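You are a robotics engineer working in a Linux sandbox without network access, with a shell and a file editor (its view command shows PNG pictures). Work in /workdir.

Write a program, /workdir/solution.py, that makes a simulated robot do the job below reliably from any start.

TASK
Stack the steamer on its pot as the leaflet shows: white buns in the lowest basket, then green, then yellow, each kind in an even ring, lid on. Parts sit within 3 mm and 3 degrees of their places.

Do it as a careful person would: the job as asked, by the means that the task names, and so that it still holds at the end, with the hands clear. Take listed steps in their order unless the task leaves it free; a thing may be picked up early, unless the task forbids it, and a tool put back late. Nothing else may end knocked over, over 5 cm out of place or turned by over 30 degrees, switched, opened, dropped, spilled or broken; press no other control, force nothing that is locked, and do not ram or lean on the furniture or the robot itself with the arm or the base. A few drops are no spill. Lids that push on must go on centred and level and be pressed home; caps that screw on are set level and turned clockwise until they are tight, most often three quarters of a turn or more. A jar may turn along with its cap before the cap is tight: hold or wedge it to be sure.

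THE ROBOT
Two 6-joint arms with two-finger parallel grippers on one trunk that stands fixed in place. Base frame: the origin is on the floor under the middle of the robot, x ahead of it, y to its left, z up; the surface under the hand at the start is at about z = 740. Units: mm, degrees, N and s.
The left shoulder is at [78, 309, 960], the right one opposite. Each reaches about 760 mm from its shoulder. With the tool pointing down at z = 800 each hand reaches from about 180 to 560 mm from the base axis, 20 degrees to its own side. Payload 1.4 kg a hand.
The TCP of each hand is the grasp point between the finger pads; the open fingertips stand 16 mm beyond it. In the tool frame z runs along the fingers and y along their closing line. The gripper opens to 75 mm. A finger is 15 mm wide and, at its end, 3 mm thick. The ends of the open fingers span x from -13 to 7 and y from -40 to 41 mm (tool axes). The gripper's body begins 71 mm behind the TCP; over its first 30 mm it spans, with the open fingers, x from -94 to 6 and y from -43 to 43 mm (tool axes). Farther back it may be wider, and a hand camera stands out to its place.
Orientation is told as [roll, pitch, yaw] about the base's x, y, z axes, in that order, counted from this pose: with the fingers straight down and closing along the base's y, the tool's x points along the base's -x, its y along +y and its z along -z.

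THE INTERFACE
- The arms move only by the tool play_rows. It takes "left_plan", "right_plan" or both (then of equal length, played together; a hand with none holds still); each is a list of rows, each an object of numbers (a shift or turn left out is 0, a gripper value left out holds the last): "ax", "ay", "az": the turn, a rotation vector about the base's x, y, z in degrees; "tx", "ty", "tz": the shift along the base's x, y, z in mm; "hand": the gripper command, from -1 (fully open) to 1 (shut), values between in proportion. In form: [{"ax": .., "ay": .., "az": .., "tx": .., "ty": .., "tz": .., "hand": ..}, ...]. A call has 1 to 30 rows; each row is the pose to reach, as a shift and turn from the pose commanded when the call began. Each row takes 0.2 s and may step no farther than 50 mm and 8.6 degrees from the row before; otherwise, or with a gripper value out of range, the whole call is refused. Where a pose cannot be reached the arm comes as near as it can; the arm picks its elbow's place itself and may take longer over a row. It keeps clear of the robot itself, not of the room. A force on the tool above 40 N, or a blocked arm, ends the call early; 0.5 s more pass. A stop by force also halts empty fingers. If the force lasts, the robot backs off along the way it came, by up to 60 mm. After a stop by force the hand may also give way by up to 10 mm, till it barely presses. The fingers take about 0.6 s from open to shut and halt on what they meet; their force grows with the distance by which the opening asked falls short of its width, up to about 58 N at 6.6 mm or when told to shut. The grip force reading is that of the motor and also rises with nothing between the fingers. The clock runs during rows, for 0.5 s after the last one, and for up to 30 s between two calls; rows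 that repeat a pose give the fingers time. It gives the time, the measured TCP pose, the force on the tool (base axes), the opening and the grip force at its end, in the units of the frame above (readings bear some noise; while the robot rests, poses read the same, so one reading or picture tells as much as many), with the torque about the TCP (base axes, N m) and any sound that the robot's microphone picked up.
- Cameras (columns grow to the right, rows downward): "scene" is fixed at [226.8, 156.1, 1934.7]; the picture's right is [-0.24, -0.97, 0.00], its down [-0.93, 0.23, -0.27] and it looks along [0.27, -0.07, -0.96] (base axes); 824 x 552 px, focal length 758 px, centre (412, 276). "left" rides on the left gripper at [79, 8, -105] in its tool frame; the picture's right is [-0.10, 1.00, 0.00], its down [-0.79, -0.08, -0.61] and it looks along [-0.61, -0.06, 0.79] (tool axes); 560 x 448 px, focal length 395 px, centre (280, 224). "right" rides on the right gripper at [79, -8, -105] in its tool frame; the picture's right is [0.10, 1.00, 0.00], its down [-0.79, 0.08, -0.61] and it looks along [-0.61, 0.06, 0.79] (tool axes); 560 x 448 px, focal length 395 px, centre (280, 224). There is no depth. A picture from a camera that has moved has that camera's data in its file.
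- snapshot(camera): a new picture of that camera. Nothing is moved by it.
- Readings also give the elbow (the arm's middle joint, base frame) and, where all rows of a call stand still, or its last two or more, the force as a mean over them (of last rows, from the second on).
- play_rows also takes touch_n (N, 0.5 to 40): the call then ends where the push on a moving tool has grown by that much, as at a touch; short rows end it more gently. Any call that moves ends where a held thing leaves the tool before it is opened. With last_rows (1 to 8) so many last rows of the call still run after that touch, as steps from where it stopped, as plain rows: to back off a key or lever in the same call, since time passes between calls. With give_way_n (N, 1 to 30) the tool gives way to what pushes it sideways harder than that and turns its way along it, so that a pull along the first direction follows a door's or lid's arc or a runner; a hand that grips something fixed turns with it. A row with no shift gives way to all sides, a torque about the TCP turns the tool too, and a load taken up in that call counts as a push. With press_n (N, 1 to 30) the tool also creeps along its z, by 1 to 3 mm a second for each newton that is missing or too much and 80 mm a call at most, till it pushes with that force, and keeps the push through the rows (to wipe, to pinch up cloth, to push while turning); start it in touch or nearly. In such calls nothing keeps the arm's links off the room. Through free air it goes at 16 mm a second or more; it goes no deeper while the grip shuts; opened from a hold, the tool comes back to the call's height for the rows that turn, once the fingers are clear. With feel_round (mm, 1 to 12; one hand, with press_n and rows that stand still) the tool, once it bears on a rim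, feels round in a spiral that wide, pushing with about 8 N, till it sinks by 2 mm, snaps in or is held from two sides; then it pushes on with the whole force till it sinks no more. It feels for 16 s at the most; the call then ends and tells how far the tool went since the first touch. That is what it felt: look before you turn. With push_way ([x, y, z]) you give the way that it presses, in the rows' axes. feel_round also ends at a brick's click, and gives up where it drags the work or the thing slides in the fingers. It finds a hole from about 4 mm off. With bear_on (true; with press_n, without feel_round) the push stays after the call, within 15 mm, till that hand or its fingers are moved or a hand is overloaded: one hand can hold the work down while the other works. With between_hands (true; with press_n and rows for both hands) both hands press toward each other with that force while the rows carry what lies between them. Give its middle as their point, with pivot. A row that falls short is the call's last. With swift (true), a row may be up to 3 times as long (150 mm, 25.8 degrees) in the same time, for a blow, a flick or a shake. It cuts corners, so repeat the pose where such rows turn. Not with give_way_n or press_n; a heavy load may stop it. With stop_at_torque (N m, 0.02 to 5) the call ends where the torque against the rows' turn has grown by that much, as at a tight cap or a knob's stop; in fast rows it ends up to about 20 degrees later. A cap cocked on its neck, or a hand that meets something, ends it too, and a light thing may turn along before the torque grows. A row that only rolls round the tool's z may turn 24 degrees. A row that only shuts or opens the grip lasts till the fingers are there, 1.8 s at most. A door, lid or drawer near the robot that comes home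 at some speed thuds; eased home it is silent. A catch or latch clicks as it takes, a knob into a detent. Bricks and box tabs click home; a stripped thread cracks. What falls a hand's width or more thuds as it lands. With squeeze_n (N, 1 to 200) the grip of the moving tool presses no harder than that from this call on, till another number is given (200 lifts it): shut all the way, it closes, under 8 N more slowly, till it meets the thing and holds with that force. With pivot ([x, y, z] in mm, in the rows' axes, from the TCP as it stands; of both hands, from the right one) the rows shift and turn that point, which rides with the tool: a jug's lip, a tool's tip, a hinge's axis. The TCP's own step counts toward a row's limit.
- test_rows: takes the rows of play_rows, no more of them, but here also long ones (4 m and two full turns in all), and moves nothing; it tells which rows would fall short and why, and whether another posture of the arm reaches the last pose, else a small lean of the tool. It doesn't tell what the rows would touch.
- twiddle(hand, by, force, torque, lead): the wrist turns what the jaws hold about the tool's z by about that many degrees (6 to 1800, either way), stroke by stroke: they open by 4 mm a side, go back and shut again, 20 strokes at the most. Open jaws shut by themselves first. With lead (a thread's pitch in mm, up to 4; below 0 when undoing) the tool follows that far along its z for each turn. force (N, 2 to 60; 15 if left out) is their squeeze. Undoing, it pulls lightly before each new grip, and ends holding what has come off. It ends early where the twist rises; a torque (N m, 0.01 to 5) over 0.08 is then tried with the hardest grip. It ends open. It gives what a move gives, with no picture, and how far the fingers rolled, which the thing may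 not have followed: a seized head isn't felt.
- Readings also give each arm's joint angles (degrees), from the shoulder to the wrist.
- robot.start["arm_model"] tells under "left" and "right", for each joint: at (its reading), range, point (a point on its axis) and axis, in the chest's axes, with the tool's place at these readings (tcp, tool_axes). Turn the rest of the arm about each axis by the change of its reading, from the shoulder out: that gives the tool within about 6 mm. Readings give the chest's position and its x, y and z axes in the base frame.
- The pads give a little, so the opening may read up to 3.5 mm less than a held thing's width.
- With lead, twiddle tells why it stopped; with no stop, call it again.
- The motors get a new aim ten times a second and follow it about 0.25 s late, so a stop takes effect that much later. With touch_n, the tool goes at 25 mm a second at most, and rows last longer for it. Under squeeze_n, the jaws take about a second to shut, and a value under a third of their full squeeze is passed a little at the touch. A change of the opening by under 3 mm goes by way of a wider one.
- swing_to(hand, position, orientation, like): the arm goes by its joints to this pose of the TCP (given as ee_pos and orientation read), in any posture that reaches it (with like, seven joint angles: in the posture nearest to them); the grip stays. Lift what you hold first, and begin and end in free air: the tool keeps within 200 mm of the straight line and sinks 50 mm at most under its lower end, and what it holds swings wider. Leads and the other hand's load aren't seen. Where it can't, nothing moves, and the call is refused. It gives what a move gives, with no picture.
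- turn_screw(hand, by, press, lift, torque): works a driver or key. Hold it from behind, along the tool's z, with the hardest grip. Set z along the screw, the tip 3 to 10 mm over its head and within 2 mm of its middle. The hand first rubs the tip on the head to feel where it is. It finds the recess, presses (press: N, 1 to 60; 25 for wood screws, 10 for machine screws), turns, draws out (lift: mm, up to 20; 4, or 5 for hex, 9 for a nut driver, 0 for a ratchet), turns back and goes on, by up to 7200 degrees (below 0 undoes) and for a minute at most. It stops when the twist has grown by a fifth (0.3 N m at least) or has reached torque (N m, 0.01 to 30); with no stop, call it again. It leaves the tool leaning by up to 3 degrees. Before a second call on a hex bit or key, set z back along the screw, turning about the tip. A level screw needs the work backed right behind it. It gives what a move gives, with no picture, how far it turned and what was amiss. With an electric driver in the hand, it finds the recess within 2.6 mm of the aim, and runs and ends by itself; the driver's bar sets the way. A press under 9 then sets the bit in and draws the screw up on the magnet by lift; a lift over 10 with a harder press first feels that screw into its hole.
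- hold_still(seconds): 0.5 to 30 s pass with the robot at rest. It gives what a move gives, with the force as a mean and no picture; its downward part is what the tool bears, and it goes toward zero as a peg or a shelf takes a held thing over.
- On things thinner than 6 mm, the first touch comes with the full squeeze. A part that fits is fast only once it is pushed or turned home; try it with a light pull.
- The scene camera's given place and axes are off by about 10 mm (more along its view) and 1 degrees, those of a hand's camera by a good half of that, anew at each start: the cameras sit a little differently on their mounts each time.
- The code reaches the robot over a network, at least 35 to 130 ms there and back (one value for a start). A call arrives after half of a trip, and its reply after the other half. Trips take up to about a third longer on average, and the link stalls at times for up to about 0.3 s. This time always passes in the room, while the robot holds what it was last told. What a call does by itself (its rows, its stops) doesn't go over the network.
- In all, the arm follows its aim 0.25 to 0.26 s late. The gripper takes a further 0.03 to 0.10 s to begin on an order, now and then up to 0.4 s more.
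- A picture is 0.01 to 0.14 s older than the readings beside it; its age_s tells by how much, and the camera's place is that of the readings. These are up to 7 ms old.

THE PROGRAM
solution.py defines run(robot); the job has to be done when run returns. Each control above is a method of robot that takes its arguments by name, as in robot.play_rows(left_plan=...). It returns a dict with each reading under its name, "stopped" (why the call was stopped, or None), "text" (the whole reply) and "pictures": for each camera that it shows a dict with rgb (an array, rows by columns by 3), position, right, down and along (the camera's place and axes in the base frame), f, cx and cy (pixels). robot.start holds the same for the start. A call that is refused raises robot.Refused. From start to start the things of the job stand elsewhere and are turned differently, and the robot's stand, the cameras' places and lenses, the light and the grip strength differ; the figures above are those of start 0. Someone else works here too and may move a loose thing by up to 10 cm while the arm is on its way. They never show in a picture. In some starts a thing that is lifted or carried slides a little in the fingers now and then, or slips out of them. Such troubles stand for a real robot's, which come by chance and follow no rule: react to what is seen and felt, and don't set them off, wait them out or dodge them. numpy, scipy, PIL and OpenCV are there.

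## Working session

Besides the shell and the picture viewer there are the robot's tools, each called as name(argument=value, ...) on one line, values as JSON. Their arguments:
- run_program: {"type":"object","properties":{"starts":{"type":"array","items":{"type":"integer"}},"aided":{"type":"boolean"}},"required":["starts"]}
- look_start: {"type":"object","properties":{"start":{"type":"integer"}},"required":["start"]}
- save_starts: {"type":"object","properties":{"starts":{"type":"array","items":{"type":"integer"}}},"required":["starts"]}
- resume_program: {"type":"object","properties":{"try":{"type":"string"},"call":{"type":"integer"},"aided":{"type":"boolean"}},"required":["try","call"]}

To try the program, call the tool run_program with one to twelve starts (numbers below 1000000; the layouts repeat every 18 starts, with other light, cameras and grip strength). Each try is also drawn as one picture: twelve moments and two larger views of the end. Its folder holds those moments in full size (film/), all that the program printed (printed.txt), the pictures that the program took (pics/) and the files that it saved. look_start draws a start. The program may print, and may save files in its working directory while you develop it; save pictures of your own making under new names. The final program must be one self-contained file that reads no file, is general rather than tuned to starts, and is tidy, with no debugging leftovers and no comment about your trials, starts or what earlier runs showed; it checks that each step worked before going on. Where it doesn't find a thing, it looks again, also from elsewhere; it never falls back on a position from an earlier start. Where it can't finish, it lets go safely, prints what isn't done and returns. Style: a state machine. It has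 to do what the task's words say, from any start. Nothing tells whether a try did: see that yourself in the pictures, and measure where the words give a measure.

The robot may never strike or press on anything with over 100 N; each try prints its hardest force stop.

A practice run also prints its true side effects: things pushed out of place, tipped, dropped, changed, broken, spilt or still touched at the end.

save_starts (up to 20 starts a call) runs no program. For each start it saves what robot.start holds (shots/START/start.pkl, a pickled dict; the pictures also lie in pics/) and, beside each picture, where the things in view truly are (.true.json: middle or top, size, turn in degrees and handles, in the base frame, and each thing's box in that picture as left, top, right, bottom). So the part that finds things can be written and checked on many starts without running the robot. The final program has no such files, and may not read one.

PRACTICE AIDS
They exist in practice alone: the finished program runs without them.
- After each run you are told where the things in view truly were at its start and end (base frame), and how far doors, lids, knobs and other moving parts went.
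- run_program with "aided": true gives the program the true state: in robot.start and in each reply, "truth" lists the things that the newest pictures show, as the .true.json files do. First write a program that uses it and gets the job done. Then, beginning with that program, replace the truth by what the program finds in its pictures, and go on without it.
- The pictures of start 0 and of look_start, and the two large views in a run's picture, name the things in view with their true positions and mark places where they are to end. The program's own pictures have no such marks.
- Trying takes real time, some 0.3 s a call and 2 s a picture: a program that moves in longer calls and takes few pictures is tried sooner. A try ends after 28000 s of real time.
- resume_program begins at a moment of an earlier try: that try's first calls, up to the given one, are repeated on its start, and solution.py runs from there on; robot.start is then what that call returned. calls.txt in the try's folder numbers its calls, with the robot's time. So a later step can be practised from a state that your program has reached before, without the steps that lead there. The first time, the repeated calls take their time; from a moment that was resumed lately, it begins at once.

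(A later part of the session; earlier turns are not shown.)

run_program(starts=[106,124,95,105], aided=true)

```text
start 106: the program ran to its end; ended at 282 s after 234 calls; force stops 0; side effects: none; picture: runs/021_start106/film.png
truly, at the start (base frame, mm): steamer pot middle [513.0, 90.0, 777.0], turned -90.0 degrees; bamboo basket middle [384.0, 291.0, 771.0], turned -89.0 degrees; pork bun middle [435.0, -129.0, 758.0], turned -42.0 degrees; pork bun middle [340.0, -361.0, 754.0], turned -142.0 degrees; pork bun middle [506.0, -100.0, 758.0], turned -113.0 degrees; pork bun middle [444.0, -281.0, 758.0], turned -91.0 degrees; pork bun middle [649.0, -90.0, 754.0], turned 169.0 degrees; bamboo basket middle [383.0, 457.0, 771.0], turned -64.0 degrees; spinach bun middle [328.0, 83.0, 754.0], turned -56.0 degrees; spinach bun middle [540.0, -452.0, 754.0], turned 148.0 degrees; spinach bun middle [387.0, -278.0, 758.0], turned 44.0 degrees; spinach bun middle [751.0, -192.0, 754.0], turned -45.0 degrees; spinach bun middle [561.0, -54.0, 758.0], turned -87.0 degrees; bamboo basket middle [550.0, 292.0, 771.0], turned -39.0 degrees; open dumpling middle [651.0, -327.0, 755.0], turned -126.0 degrees; open dumpling middle [545.0, -212.0, 759.0], turned -65.0 degrees
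truly, at the end (base frame, mm): steamer pot middle [513.0, 90.0, 777.0], turned -90.0 degrees; bamboo basket middle [384.0, 291.0, 771.0], turned -89.0 degrees; pork bun middle [433.0, -128.0, 758.0], turned -39.0 degrees; pork bun middle [508.0, -99.0, 758.0], turned -113.0 degrees; pork bun middle [442.0, -280.0, 758.0], turned -92.0 degrees; pork bun middle [649.0, -90.0, 754.0], turned 169.0 degrees; bamboo basket middle [383.0, 457.0, 771.0], turned -64.0 degrees; spinach bun middle [325.0, 86.0, 754.0], turned -55.0 degrees; spinach bun middle [543.0, -453.0, 754.0], turned 154.0 degrees; spinach bun middle [386.0, -277.0, 758.0], turned 42.0 degrees; spinach bun middle [751.0, -192.0, 754.0], turned -45.0 degrees; spinach bun middle [559.0, -52.0, 758.0], turned -87.0 degrees; bamboo basket middle [550.0, 292.0, 771.0], turned -39.0 degrees; open dumpling middle [651.0, -327.0, 755.0], turned -126.0 degrees; open dumpling middle [545.0, -212.0, 759.0], turned -65.0 degrees; open dumpling middle [298.0, -84.0, 755.0], turned -27.0 degrees

start 124: the program ran to its end; ended at 291 s after 233 calls; force stops 0; side effects: none; picture: runs/021_start124/film.png
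truly, at the start (base frame, mm): steamer pot middle [513.0, 90.0, 777.0], turned -90.0 degrees; bamboo basket middle [384.0, 291.0, 771.0], turned -89.0 degrees; pork bun middle [435.0, -129.0, 758.0], turned -42.0 degrees; pork bun middle [340.0, -361.0, 754.0], turned -142.0 degrees; pork bun middle [506.0, -100.0, 758.0], turned -113.0 degrees; pork bun middle [444.0, -281.0, 758.0], turned -91.0 degrees; pork bun middle [649.0, -90.0, 754.0], turned 169.0 degrees; bamboo basket middle [383.0, 457.0, 771.0], turned -64.0 degrees; spinach bun middle [328.0, 83.0, 754.0], turned -56.0 degrees; spinach bun middle [540.0, -452.0, 754.0], turned 148.0 degrees; spinach bun middle [387.0, -278.0, 758.0], turned 44.0 degrees; spinach bun middle [751.0, -192.0, 754.0], turned -45.0 degrees; spinach bun middle [561.0, -54.0, 758.0], turned -87.0 degrees; bamboo basket middle [550.0, 292.0, 771.0], turned -39.0 degrees; open dumpling middle [651.0, -327.0, 755.0], turned -126.0 degrees; open dumpling middle [545.0, -212.0, 759.0], turned -65.0 degrees
truly, at the end (base frame, mm): steamer pot middle [513.0, 90.0, 777.0], turned -90.0 degrees; bamboo basket middle [384.0, 291.0, 771.0], turned -89.0 degrees; pork bun middle [436.0, -129.0, 758.0], turned -42.0 degrees; pork bun middle [340.0, -361.0, 754.0], turned -142.0 degrees; pork bun middle [506.0, -100.0, 758.0], turned -113.0 degrees; pork bun middle [448.0, -283.0, 758.0], turned -93.0 degrees; pork bun middle [648.0, -88.0, 754.0], turned 169.0 degrees; bamboo basket middle [383.0, 457.0, 771.0], turned -64.0 degrees; spinach bun middle [329.0, 85.0, 754.0], turned -56.0 degrees; spinach bun middle [539.0, -452.0, 754.0], turned 148.0 degrees; spinach bun middle [391.0, -279.0, 758.0], turned 46.0 degrees; spinach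 bun middle [742.0, -192.0, 754.0], turned -15.0 degrees; spinach bun middle [562.0, -55.0, 758.0], turned -88.0 degrees; bamboo basket middle [550.0, 292.0, 771.0], turned -39.0 degrees; open dumpling middle [651.0, -327.0, 755.0], turned -126.0 degrees; open dumpling middle [545.0, -212.0, 759.0], turned -65.0 degrees

start 95: the program ran to its end; ended at 285 s after 234 calls; force stops 0; side effects: none; picture: runs/021_start95/film.png
truly, at the start (base frame, mm): steamer pot middle [483.0, 32.0, 777.0], turned -91.0 degrees; bamboo basket middle [406.0, 223.0, 771.0], turned -85.0 degrees; pork bun middle [328.0, -53.0, 754.0], turned -73.0 degrees; pork bun middle [583.0, -248.0, 758.0], turned 61.0 degrees; pork bun middle [332.0, -407.0, 754.0], turned 124.0 degrees; pork bun middle [594.0, -165.0, 758.0], turned -30.0 degrees; pork bun middle [440.0, -332.0, 758.0], turned 32.0 degrees; bamboo basket middle [391.0, 388.0, 771.0], turned -60.0 degrees; spinach bun middle [498.0, -390.0, 754.0], turned 98.0 degrees; spinach bun middle [297.0, -295.0, 754.0], turned 178.0 degrees; spinach bun middle [325.0, 20.0, 754.0], turned -90.0 degrees; spinach bun middle [603.0, -334.0, 758.0], turned 108.0 degrees; spinach bun middle [360.0, -311.0, 758.0], turned 174.0 degrees; bamboo basket middle [571.0, 237.0, 771.0], turned -35.0 degrees; open dumpling middle [412.0, -410.0, 755.0], turned -64.0 degrees; open dumpling middle [383.0, -259.0, 759.0], turned 146.0 degrees
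truly, at the end (base frame, mm): steamer pot middle [483.0, 32.0, 777.0], turned -91.0 degrees; bamboo basket middle [406.0, 223.0, 771.0], turned -85.0 degrees; pork bun middle [331.0, -52.0, 754.0], turned -73.0 degrees; pork bun middle [584.0, -248.0, 758.0], turned 60.0 degrees; pork bun middle [332.0, -407.0, 754.0], turned 124.0 degrees; pork bun middle [594.0, -169.0, 758.0], turned -30.0 degrees; pork bun middle [443.0, -332.0, 758.0], turned 34.0 degrees; bamboo basket middle [391.0, 388.0, 771.0], turned -60.0 degrees; spinach bun middle [500.0, -390.0, 754.0], turned 97.0 degrees; spinach bun middle [297.0, -295.0, 754.0], turned 178.0 degrees; spinach bun middle [328.0, 21.0, 754.0], turned -90.0 degrees; spinach bun middle [602.0, -334.0, 758.0], turned 109.0 degrees; spinach bun middle [360.0, -311.0, 758.0], turned 174.0 degrees; bamboo basket middle [571.0, 237.0, 771.0], turned -35.0 degrees; open dumpling middle [412.0, -410.0, 755.0], turned -64.0 degrees; open dumpling middle [383.0, -259.0, 759.0], turned 146.0 degrees

start 105: the program ran to its end; ended at 284 s after 227 calls; force stops 0; side effects: none; picture: runs/021_start105/film.png
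truly, at the start (base frame, mm): steamer pot middle [513.0, 190.0, 777.0], turned -90.0 degrees; bamboo basket middle [395.0, 403.0, 771.0], turned -89.0 degrees; pork bun middle [589.0, -64.0, 758.0], turned -44.0 degrees; pork bun middle [601.0, -158.0, 758.0], turned 102.0 degrees; pork bun middle [332.0, 140.0, 754.0], turned -43.0 degrees; pork bun middle [517.0, -116.0, 758.0], turned -54.0 degrees; pork bun middle [588.0, 55.0, 758.0], turned 16.0 degrees; bamboo basket middle [392.0, 569.0, 771.0], turned -64.0 degrees; spinach bun middle [528.0, -254.0, 754.0], turned -179.0 degrees; spinach bun middle [419.0, -65.0, 758.0], turned -144.0 degrees; spinach bun middle [663.0, -132.0, 754.0], turned 101.0 degrees; spinach bun middle [282.0, 9.0, 754.0], turned 51.0 degrees; spinach bun middle [297.0, -139.0, 754.0], turned 81.0 degrees; bamboo basket middle [560.0, 405.0, 771.0], turned -39.0 degrees; open dumpling middle [410.0, 11.0, 759.0], turned 65.0 degrees; open dumpling middle [342.0, 211.0, 755.0], turned -68.0 degrees
truly, at the end (base frame, mm): steamer pot middle [513.0, 190.0, 777.0], turned -90.0 degrees; bamboo basket middle [395.0, 403.0, 771.0], turned -89.0 degrees; pork bun middle [592.0, -62.0, 758.0], turned -42.0 degrees; pork bun middle [601.0, -158.0, 758.0], turned 102.0 degrees; pork bun middle [332.0, 145.0, 754.0], turned -43.0 degrees; pork bun middle [518.0, -114.0, 758.0], turned -54.0 degrees; pork bun middle [588.0, 55.0, 758.0], turned 16.0 degrees; bamboo basket middle [392.0, 569.0, 771.0], turned -64.0 degrees; spinach bun middle [531.0, -256.0, 754.0], turned -179.0 degrees; spinach bun middle [420.0, -64.0, 758.0], turned -143.0 degrees; spinach bun middle [660.0, -131.0, 754.0], turned 101.0 degrees; spinach bun middle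 [282.0, 10.0, 754.0], turned 50.0 degrees; bamboo basket middle [560.0, 405.0, 771.0], turned -39.0 degrees; open dumpling middle [410.0, 11.0, 759.0], turned 65.0 degrees; open dumpling middle [342.0, 211.0, 755.0], turned -68.0 degrees; open dumpling middle [345.0, -282.0, 755.0], turned 4.0 degrees
```

```bash
cd /workdir; for s in 106 124 95 105; do echo == $s; cut -c1-150 runs/021_start$s/cam.txt; done
```

```text
== 106
sq 10 plan 18.7 before [-4.9 -1.  19.4] then [-6.4  0.2 18. ] w 30.4 after [-5.6 -0.  18.6] moved [-0.3 -0.5  0. ] True
sq 5 plan 13.3 before [ 0.4 -0.3 14.6] then [ 0.9 -1.3 13.1] w 32.8 after [ 1.8 -0.1 13.7] moved [-0.9  2.1  0. ] True
sq 10 plan 15.8 before [-2.6 -2.2 18.3] then [-3.9 -0.1 17.6] w 31.6 after [-3.3 -0.  17.4] moved [-2.9 -2.5  0. ] True
sq 5 plan 17.3 before [-1.6 -1.3 18.1] then [-1.5  0.9 16.8] w 31.4 after [-1.5 -0.1 16.9] moved [0.  2.4 0. ] True
sq 10 plan 13.3 before [ 1.2 -0.5 14. ] then [ 0.8  0.6 13.2] w 31.9 after [ 1.4 -0.2 13.8] moved [0.8 0.8 0. ] True
sq 5 plan 17.4 before [-3.2 -2.1 17.8] then [-4.2 -1.1 16.2] w 31.7 after [-3.9 -0.1 16.5] moved [-1.6  0.9 -0. ] True
sq 10 plan 15.2 before [-2.7 -0.3 18.3] then [-3.7 -2.3 17.9] w 30.1 after [-3.1 -0.1 18.6] moved [ 0.3  1.4 -0.1] True
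sq 5 plan 12.0 before [ 0.8 -1.3 11.9] then [ 1.   0.8 10.2] w 32.8 after [ 1.  -0.1 10.3] moved [-1.7  0.5  0. ] True
sq 10 plan 12.2 before [ 2.1 -2.3 12.2] then [-1.4 -1.5 10.5] w 32.4 after [-1.3 -0.  10.6] moved [-4.3 -0.5  0. ] True
sq 5 plan 16.2 before [-4.3 -1.6 21.1] then [-4.2 -0.6 20.7] w 30.7 after [-3.7  0.1 20.6] moved [-2.6 -1.7  0. ] True
sq 10 plan 12.2 before [-1.1 -3.2 12.5] then [-1.2 -2.6 11.6] w 31.9 after [-1.3  0.  11.6] moved [-1.9  3.1  0. ] True
== 124
sq 10 plan 13.7 before [-2.1  0.1 11.9] then [-1.6 -0.6 13.3] w 31.7 after [-2.7 -0.1 11.9] moved [-1.4  1.5  0. ] True
sq 5 plan 13.9 before [-0.6  0.1 12. ] then [-1.   0.6 13.5] w 32.5 after [-2.5  0.1 12.3] moved [0.7 0.2 0. ] True
sq 10 plan 13.8 before [-1.9 -0.1 13.6] then [-1.2 -0.4 12.2] w 32.4 after [-2.7  0.2 11.1] moved [ 1.9 -1.  -0. ] True
sq 5 plan 14.6 before [-3.3 -0.6 14.9] then [-2.2 -0.5 14.7] w 33.1 after [-3.5 -0.1 13.7] moved [0.6 0.6 0.1] True
sq 10 plan 14.6 before [-1.2  0.2 14.4] then [-0.4 -0.4 13. ] w 31.7 after [-1.6 -0.1 12.4] moved [-0.1  0.3  0. ] True
sq 5 plan 14.8 before [-2.6  0.4 16.3] then [-0.9  2.2 15.2] w 31.9 after [-2.1  0.  14.4] moved [ 3.5 -2.1  0. ] True
sq 10 plan 17.3 before [-3.1 -0.8 16.7] then [-3.1 -1.3 17.6] w 30.2 after None moved [-7.3 -1.5  0. ] True
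sq 5 plan 15.6 before [-1.6  0.2 14.1] then [-3.5  0.5 15.5] w 32.1 after [-4.2 -0.  15.1] moved [-1.1  0.1 -0. ] True
sq 10 plan 12.8 before [-0.9  0.7 10. ] then [-0.1  0.  11.7] w 32.1 after [-1.  -0.2 10.9] moved [-0.  -0.4  0. ] True
sq 5 plan 14.5 before [-2.7  0.4 14.3] then [-0.4  0.5 13.9] w 32.4 after [-1.7  0.1 13.1] moved [-0.1 -2.4  0. ] True
sq 10 plan 15.1 before [-3.1  0.5 15.7] then [-1.3  1.3 14.6] w 31.9 after [-2.5  0.1 13.6] moved [ 2.3 -1.2  0.1] True
== 95
sq 10 plan 12.9 before [-0.7 -0.1 12.2] then [ 1.1 -0.5 11.9] w 32.1 after [ 0.2 -0.1 11.2] moved [ 4.   1.5 -0. ] True
sq 5 plan 12.4 before [-0.2  0.2 11.4] then [ 2.3  0.6 11.4] w 32.7 after [ 1.9 -0.2 10.7] moved [-0.1 -1.3  0. ] True
sq 10 plan 13.9 before [-0.4 -0.2 13.1] then [ 0.  -0.4 13.5] w 32.2 after [-1.1 -0.  12.7] moved [-1.5 -0.4  0. ] True
sq 5 plan 14.9 before [-2.  -1.5 14.7] then [ 0.3 -0.3 14.6] w 32.6 after [-0.6 -0.1 13.8] moved [0.5 0.6 0. ] True
sq 10 plan 17.2 before [-2.7  0.3 15.8] then [-4.2  0.8 16.7] w 31.7 after [-5.3  0.1 15.9] moved [-1.7 -0.6  0. ] True
sq 5 plan 12.4 before [-1.3 -0.2 12. ] then [ 0.6 -0.6 12.3] w 32.2 after [-0.3 -0.1 11.5] moved [ 1.4  0.9 -0. ] True
sq 10 plan 14.1 before [-2.5  1.  14.4] then [-1.5  0.3 13.5] w 31.6 after [-2.  -0.  13.2] moved [ 0. -0. -0.] False
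sq 5 plan 17.9 before [-3.5 -0.7 15.8] then [-1.9 -2.2 16.1] w 32.1 after [-2.9 -0.2 15.5] moved [0.1 4.7 0. ] True
sq 10 plan 13.6 before [-0.9  0.3 12.4] then [-0.1  1.  13.3] w 32.5 after [-0.8 -0.1 12.9] moved [-1.1 -1.9  0. ] True
sq 5 plan 15.6 before [-1.9  0.6 14.6] then [ 0.6 -0.1 14.6] w 32.0 after [-0.3  0.  13.8] moved [-0.2 -0.1  0. ] True
sq 10 plan 12.2 before [-0.4  1.7 11.5] then [ 0.4  1.2 12.1] w 31.5 after [-0.5 -0.1 11.6] moved [ 0.8 -1.9 -0. ] True
== 105
sq 10 plan 17.6 before [-1.7 -0.3 18.8] then [-1.8  1.  17.7] w 31.4 after [-1.4  0.  17.8] moved [-1.1 -0.1  0. ] True
sq 5 plan 14.9 before [-1.1 -2.6 13.7] then [-1.3 -1.4 13.1] w 32.1 after [-0.8  0.3 13.3] moved [-2.1  1.3 -0.1] True
sq 10 plan 12.8 before [ 1.1  0.5 15.2] then [ 1.1 -0.  14.1] w 31.7 after [ 1.5  0.  14.3] moved [-1.3  0.4  0. ] True
sq 5 plan 12.7 before [-0.3 -0.9 14.5] then [-0.4  0.8 13.1] w 32.0 after [ 0.1 -0.1 13.6] moved [ 1.  -2.4 -0.1] True
sq 10 plan 12.7 before [ 0.1 -0.6 12.7] then [ 0.3  0.  11.7] w 31.6 after [ 0.7 -0.  12.3] moved [1.1 0.9 0.1] True
sq 5 plan 12.3 before [-0.5 -0.6 13.2] then [-2.1 -0.3 12.3] w 32.6 after [-0.6 -0.2 13. ] moved [-5.9 -2.4 -0.1] True
sq 10 plan 18.5 before [-2.9 -0.3 19. ] then [-2.4  1.  17. ] w 32.2 after [-1.9 -0.5 16.7] moved [-1.9 -0.7 -0. ] True
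sq 5 plan 17.5 before [-3.3 -1.8 17.8] then [-5.7 -2.1 16.6] w 31.9 after [-5.3 -0.1 17. ] moved [-3.1  1.7 -0. ] True
sq 10 plan 18.9 before [-4.  -1.7 22. ] then [-3.7  0.3 19.8] w 31.2 after [-3.9  0.2 19.6] moved [ 1.2 -1.6  0. ] True
sq 5 plan 15.7 before [-1.2  1.4 16.2] then [-2.   1.  14.9] w 31.9 after [-1.8  0.  15.2] moved [0.9 0.1 0. ] True
sq 10 plan 16.4 before [-3.2 -0.6 19.9] then [-4.8 -0.9 19.4] w 30.3 after [-4.3  0.  19.6] moved [-0.5 -3.7  0. ] True
```

```bash
cd /workdir; ls dev dev/src; wc -l dev/src/*; cat dev/src/g_plan.py
```

```text
dev:
acc.py
all0.png
all1.png
all2.png
build.py
c1.py
cam.py
cases.py
col.py
contacts.py
ctx.py
det.pkl
dry.py
dry_old.py
e1.py
e2.py
e3.py
e4.py
e5.py
emod.py
emod2.py
fing.py
fing2.py
jl.py
jl2.py
jl3.py
joints.py
kin.py
l1.py
layouts.py
leaf0.png
lib.py
log.sh
m.png
meas.py
mkplace.py
mont.py
obs.pkl
p2.png
p3.png
p5.png
p7.png
part.sh
place.py
pnp.pkl
pnp.py
rect.py
replay.py
seatlog.py
sh.py
show.py
src
src_011
src_013
src_015
src_016
src_017
src_019
t1.py
t10.py
t11.py
t12.py
t13.py
t14.py
t15.py
t16.py
t17.py
t18.py
t19.py
t2.py
t20.py
t21.py
t22.py
t23.py
t24.py
t25.py
t26.py
t27.py
t28.py
t3.py
t30.py
t31.py
t32.py
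t33.py
t34.py
t35.py
t36.py
t37.py
t38.py
t39.py
t4.py
t40.py
t41.py
t5.py
t6.py
t60.py
t61.py
t62.py
t63.py
t64.py
t65.py
t66.py
t67.py
t68.py
t69.py
t7.py
t70.py
t71.py
t72.py
t73.py
t74.py
t75.py
t76.py
t77.py
t78.py
t79.py
t8.py
t80.py
t81.py
t82.py
t83.py
t84.py
t85.py
t86.py
t87.py
t88.py
t89.py
t9.py
t90.py
t91.py
t92.py
t93.py
t94.py
t95.py
x_cam.py
x_depth.py
x_far.py
x_lid.py
x_probe.py
xlib.py

dev/src:
a_head.py
b_vision.py
c_parts.py
d_arm.py
e_hand.py
f_world.py
g_plan.py
h_job.py
z_dev.py
   110 dev/src/a_head.py
   427 dev/src/b_vision.py
   225 dev/src/c_parts.py
   168 dev/src/d_arm.py
   271 dev/src/e_hand.py
   422 dev/src/f_world.py
   199 dev/src/g_plan.py
   601 dev/src/h_job.py
    52 dev/src/z_dev.py
  2475 total


# ---------------------------------------------------------------- planning

YAWS = np.arange(0, 360, 6.0)[:, None]
OPEN_TO_TAKE = {"white": 50.0, "green": 50.0, "yellow": 48.0, "basket": 22.0, "lid": 30.0}
OPEN_TO_LEAVE = {"white": 40.0, "green": 40.0, "yellow": 40.0, "basket": 22.0, "lid": 30.0}
GRIPPED = {"white": 33.0, "green": 33.0, "yellow": 31.0, "basket": 6.0, "lid": 8.0}
SQUEEZE = {"white": 10, "green": 10, "yellow": 10, "basket": 40, "lid": 40}


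def grips(kind, yaw, least):
    """Ways to hold an upright part, by tool heading and variant: TCP from its middle, tool axes, awkwardness."""
    if kind == "lid":
        lean, roll = (grid.ravel() for grid in np.meshgrid(np.arange(-15, 31, 5.0), np.arange(-40, 41, 5.0)))
        axes = tool_axes(yaw + np.array([[90.0], [-90.0]]), lean, roll)
        return (LID_BAR - LID_EDGE) * UP - axes @ PADS, axes, 0.03 * abs(lean) + 0.03 * abs(roll)
    if kind == "basket":
        lean, side = (grid.ravel() for grid in np.meshgrid(np.arange(10, 36, 5.0), [1, -1]))
        axes = tool_axes(YAWS, lean)
        depth = 22.0
        pad_middle = depth * (np.tan(np.radians(39.5 - lean)) - np.tan(np.radians(lean))) / 2
        offsets = (np.mean(BASKET_RIM) * side[:, None] * axes[..., 1] - depth * UP - axes @ [-1, 0, 16]
                   - pad_middle[:, None] * heading(YAWS))
        return offsets, axes, 0.06 * abs(lean - 20)
    # Leaning fingers reach past the bun's axis. At the end of the reach, a higher grip keeps the camera off the table.
    stances = [(lean, 0, 4 * ramp(lean, 15, 45)) for lean in np.r_[-35, -30, -23, -16, -10:46:5, 48:56:2.5]]
    strains = [(3, 4)] + (least < 2) * [(6, 4), (9, 4), (3, 1), (6, 1)] + (least < 0) * [(3, -2), (6, -2), (6, -5)]
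    stances += [(lean, *strain) for lean in np.arange(53, 62, 2.0) for strain in strains]
    lean, higher, past, roll = np.array([(*stance, roll) for stance in stances
                                         for roll in ([0] if kind == "yellow" else [0, -7, 7])]).T
    axes = tool_axes(YAWS, lean, roll)
    offsets = (WAISTS[kind] - BUN_MIDDLE + higher[:, None]) * UP - axes @ [0, 0, 10.5] + past[:, None] * heading(YAWS)
    lowest = (axes[..., 2, :] @ finger_points(OPEN_TO_TAKE[kind]).T).min(-1) + offsets[..., 2] + BUN_MIDDLE
    offsets[..., 2] += np.maximum(2.8 - lowest, 0)
    awkward = 0.02 * abs(lean - 10) + 0.1 * np.maximum(-10 - lean, 0) + 0.25 * higher
    return offsets, axes, awkward + (lean > 50) * (4 - past)


def overhang(points, radii, margin):
    """How far each set of balls has to go forward to rise past the robot's plate by a margin."""
    under = (points[..., 2] - radii < PLATE_TOP) & (abs(points[..., 1]) < PLATE_SIDE + margin)
    return (under * (PLATE_FRONT + margin + radii - points[..., 0])).max(-1, initial=0)


def berth_at(world, point):
    """The room that a hand leaves to the stack while it works at a point, or None where it works in the stack."""
    return None if world.in_stack(point) else 10.0


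def rate(world, hand, kind, point, positions, axes, widths, without):
    """Merit and clearance of tool poses for a part at a point, which are reached from straight above.

    A nearly straight elbow, with which the tool is hard to place, counts as a small clearance.
    """
    rise = rise_at(world, kind, point)
    angles, ease = hand.model.solve(positions, axes)
    ease = np.minimum(ease, hand.model.solve(positions + rise * UP, axes)[1])
    bend = angles[..., 2]
    clear, risk = np.full(ease.shape, -99.0), 0.004 * abs(angles[..., 5]) + 6 * np.exp((7 - bend) / 5)
    reached = ease > 1
    if reached.any():
        body = hand.body(angles[reached], widths)
        clear[reached] = world.clearance(*body, without, rise, berth_at(world, point))
        risk[reached] += 0.05 * world.by_leaflet(body[0]).max(-1) + 0.04 * overhang(*body[:2], 32)
    merit = -6 * np.exp(-clear / 2.5) - 4 * np.exp(-np.maximum(ease, 0) / 8) - risk
    return merit, np.minimum(clear, (bend - 9) / 3.5)


def rise_at(world, kind, point):
    """How far above its place a part is brought before it is lowered."""
    if kind not in OUTLINES:
        return 26.0
    return BASKET_DEPTH + 10 if world.in_stack(point) else 40.0


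def opening_at(world, kind, point):
    return OPEN_TO_LEAVE[kind] + 2 if kind in OUTLINES and world.in_stack(point) else OPEN_TO_TAKE[kind]


def plan_grip(world, hand, thing, middle, goal, goal_yaw, least, upright):
    """The best grip on a thing at middle with which it can be set down at goal, a given line of it being upright.

    It is the TCP from the middle, the tool's axes and that line, or None.
    """
    kind = thing.kind
    offsets, axes, awkward = grips(kind, thing.yaw, least)
    tilt = tilt_to(upright)
    taking, clear = rate(world, hand, kind, middle, middle + offsets @ tilt.T, tilt @ axes,
                         (opening_at(world, kind, middle), GRIPPED[kind]), thing)
    taking[clear < least] = -np.inf
    taking -= world.hidden(middle + offsets @ tilt.T + 40 * UP + tilt @ axes @ hand.mount[0], middle)
    failures = sum(np.einsum("...ij,ij", tilt @ axes, failed) > 2.7 for failed in thing.failed_grips)
    taking -= np.where(failures > 1, np.inf, 5 * failures)
    if kind in OUTLINES:
        askew = abs((tilt @ axes)[..., 1] @ thing.axis)
        taking -= np.where((askew > 0.2) & (upright[2] < 1), np.inf, 9 * askew)
    if np.isinf(taking).all():
        return None
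    leaving = []
    for spin in [0] if goal_yaw is None else goal_yaw - thing.yaw + np.array([0, 180]):
        spun = about(2, spin)
        merit, clear = rate(world, hand, kind, goal, goal + offsets @ spun.T + UP, spun @ axes,
                            OPEN_TO_LEAVE[kind], thing)
        leaving.append(np.where(clear < least, -np.inf, merit))
    total = taking + (leaving[0].max(0) if goal_yaw is None else np.maximum(*leaving)) - awkward
    best = np.unravel_index(np.argmax(total), total.shape)
    return None if np.isinf(total[best]) else (tilt @ offsets[best], tilt @ axes[best], upright)


def plan_set_down(world, hand, goal, goal_yaw):
    """The best heading at which to set the held part down at goal, or None."""
    hold = hand.hold
    yaws = np.arange(0, 360, 3.0) if goal_yaw is None else goal_yaw + np.array([0, 180.0])
    axes = about(2, yaws) @ hold.axes.T
    merit, clear = rate(world, hand, hold.kind, goal, goal + UP - axes @ hold.middle, axes,
                        OPEN_TO_LEAVE[hold.kind], None)
    merit -= 0.002 * np.linalg.norm(rotvec_of(axes @ hand.pose[1].T), axis=1)
    best = np.argmax(merit)
    dbg('  set-down yaw', yaws[best], 'clear', clear[best].round(1), 'tool', tool_text(axes[best]))  #DBG
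    return yaws[best] if clear[best] > -2 else None


def viewpoints(world, hand, point, distance, slant, way=np.zeros(3)):
    """Some readings at which a point shows clear of the fingers, from about that distance, slant and way."""
    yaw, lean, roll, away = (grid.ravel() for grid in np.meshgrid(
        np.arange(0, 360, 10.0), np.arange(-22, 41, 7.0), [0, -12, 12.0], distance * np.array([0.9, 1, 1.15])))
    axes = tool_axes(yaw, lean, roll)
    aside = -0.3 * np.sign(hand.hold.middle[1]) if hand.hold and hand.hold.kind == "basket" else 0.0
    sight = axes @ hand.mount[1] @ unit(np.array([aside, -0.29, 1]))
    angles, ease = hand.model.solve(point - away[:, None] * sight - axes @ hand.mount[0], axes)
    merit = (-abs(np.degrees(np.arccos(-sight[:, 2])) - slant) / 10 - 4 * abs(away / distance - 1)
             - abs(angles - hand.angles).sum(1) / 150 - 9 * world.hidden(point - away[:, None] * sight, point)
             + 3 * sight @ way)
    for unreached in hand.unreached:
        ease[abs(angles - unreached)[:, :3].max(1) < 8] = 0
    order = np.flatnonzero(ease > 5)[np.argsort(-merit[ease > 5])][:500]
    if len(order):
        body = hand.body(angles[order], 75.0, hand.hold)
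        off_leaflet = world.by_leaflet(body[0]).max(1) <= np.clip(world.by_leaflet(point) - 50, 0, 50)
        over_table = (abs(body[0][..., 1]) + body[1]).max(1) < max(ROOM_SIDE, abs(point[1]) + 30)
        order = order[(world.clearance(*body) > 20) & off_leaflet & over_table]
    return [angles[order[rank]] for rank in (0, 5, 25, 100) if rank < len(order)]


def peeps(world, hand, view, position, axes, up):
    """Some readings beside and above a tool pose from which much of the stack's rim shows past the held part."""
    shifts = np.array([far * heading(way) + (up + more) * UP for far in np.arange(0, 201 + up, 15.0)
                       for way in np.arange(0, 360, 20.0) for more in (0, 30, 60)])
    rim = world.top.middle + rim_points(BASKET_RIM[1], 0)
    now = hand.pose
    shown = view.sees(now[0] + (rim - position - shifts[:, None]) @ axes @ now[1].T).mean(1)
    angles, ease = hand.model.solve(position + shifts, np.broadcast_to(axes, (len(shifts), 3, 3)))
    merit = np.minimum(shown, 0.8 if up else 0.55) - np.linalg.norm(shifts, axis=1) / 500
    order = np.flatnonzero((ease > 0.5) & (shown > 0.35))
    order = order[np.argsort(-merit[order])][:60]
    if len(order):
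        order = order[world.clearance(*hand.body(angles[order], hand.width, hand.hold)) > 12]
    if len(order): dbg('  peep', shifts[order[0]].round(), shown[order[0]])  #DBG
    return angles[order[::15]]


def column(hand, angles, top, pull, margin):
    """Readings that raise the tool to a height.

    It comes out from under the robot's plate, draws in where the reach ends and leans where a joint does.
    """
    position, axes = hand.model.tool(angles)
    position = position + [overhang(*hand.body(angles, hand.width, hand.hold)[:2], margin), 0, 0]
    heights = np.linspace(position[2], top, int((top - position[2]) / 25) + 2)[1:]
    inward = unit((hand.kinematics.base - position) * [1, 1, 0])
    stops = position * [1, 1, 0] + heights[:, None, None] * UP + np.arange(0, 300, 8.0)[:, None] * inward
    options = hand.model.solve(stops, axes)[0]
    first = np.argmax(options[..., 2] > 14, axis=1)
    raised = [*options[np.arange(len(heights)), first], options[-1, first[-1]:][:pull // 8 + 1][-1]]
    return [angles, *np.clip(raised, *hand.kinematics.limits.T)]


def route(world, hand, goal):
    """A path of readings up, across and down that keeps clear of the things, or None."""
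    start = hand.angles
    lowest = max(hand.model.tool(angles)[0][2] for angles in (start, goal))
    best, best_score = None, -np.inf
    for rise, style in product((0, 25, 55, 90, 130, 180, 240), ((0, 35), (100, 35), (0, 15))):
        up, down = (column(hand, angles, lowest + rise, *style) for angles in (start, goal))
        stops = np.array(up + down[::-1])
        path = np.vstack([np.linspace(a, b, int(abs(b - a).max() / 1.5) + 2)[:-1]
                          for a, b in zip(stops, stops[1:])] + [goal])
        clear = world.clearance(*hand.body(path, hand.width, hand.hold))
        gone = np.r_[0, np.cumsum(np.linalg.norm(np.diff(hand.model.tool(path)[0], axis=0), axis=1))]
        # Near its ends a path need not be much clearer than they are.
        needs = [np.minimum(clear[0] + gain * gone, clear[-1] + gain * (gone[-1] - gone)) - 2 for gain in (0.25, 0.1)]
        score, least = (clear - np.minimum(needs, [[22], [8]])).min(1)
        if least > -2 and score > best_score:
            best, best_score = path, score
        if score >= 0:
            break
    if best_score < -4: dbg('  route score', round(best_score, 1))  #DBG
    return best
```

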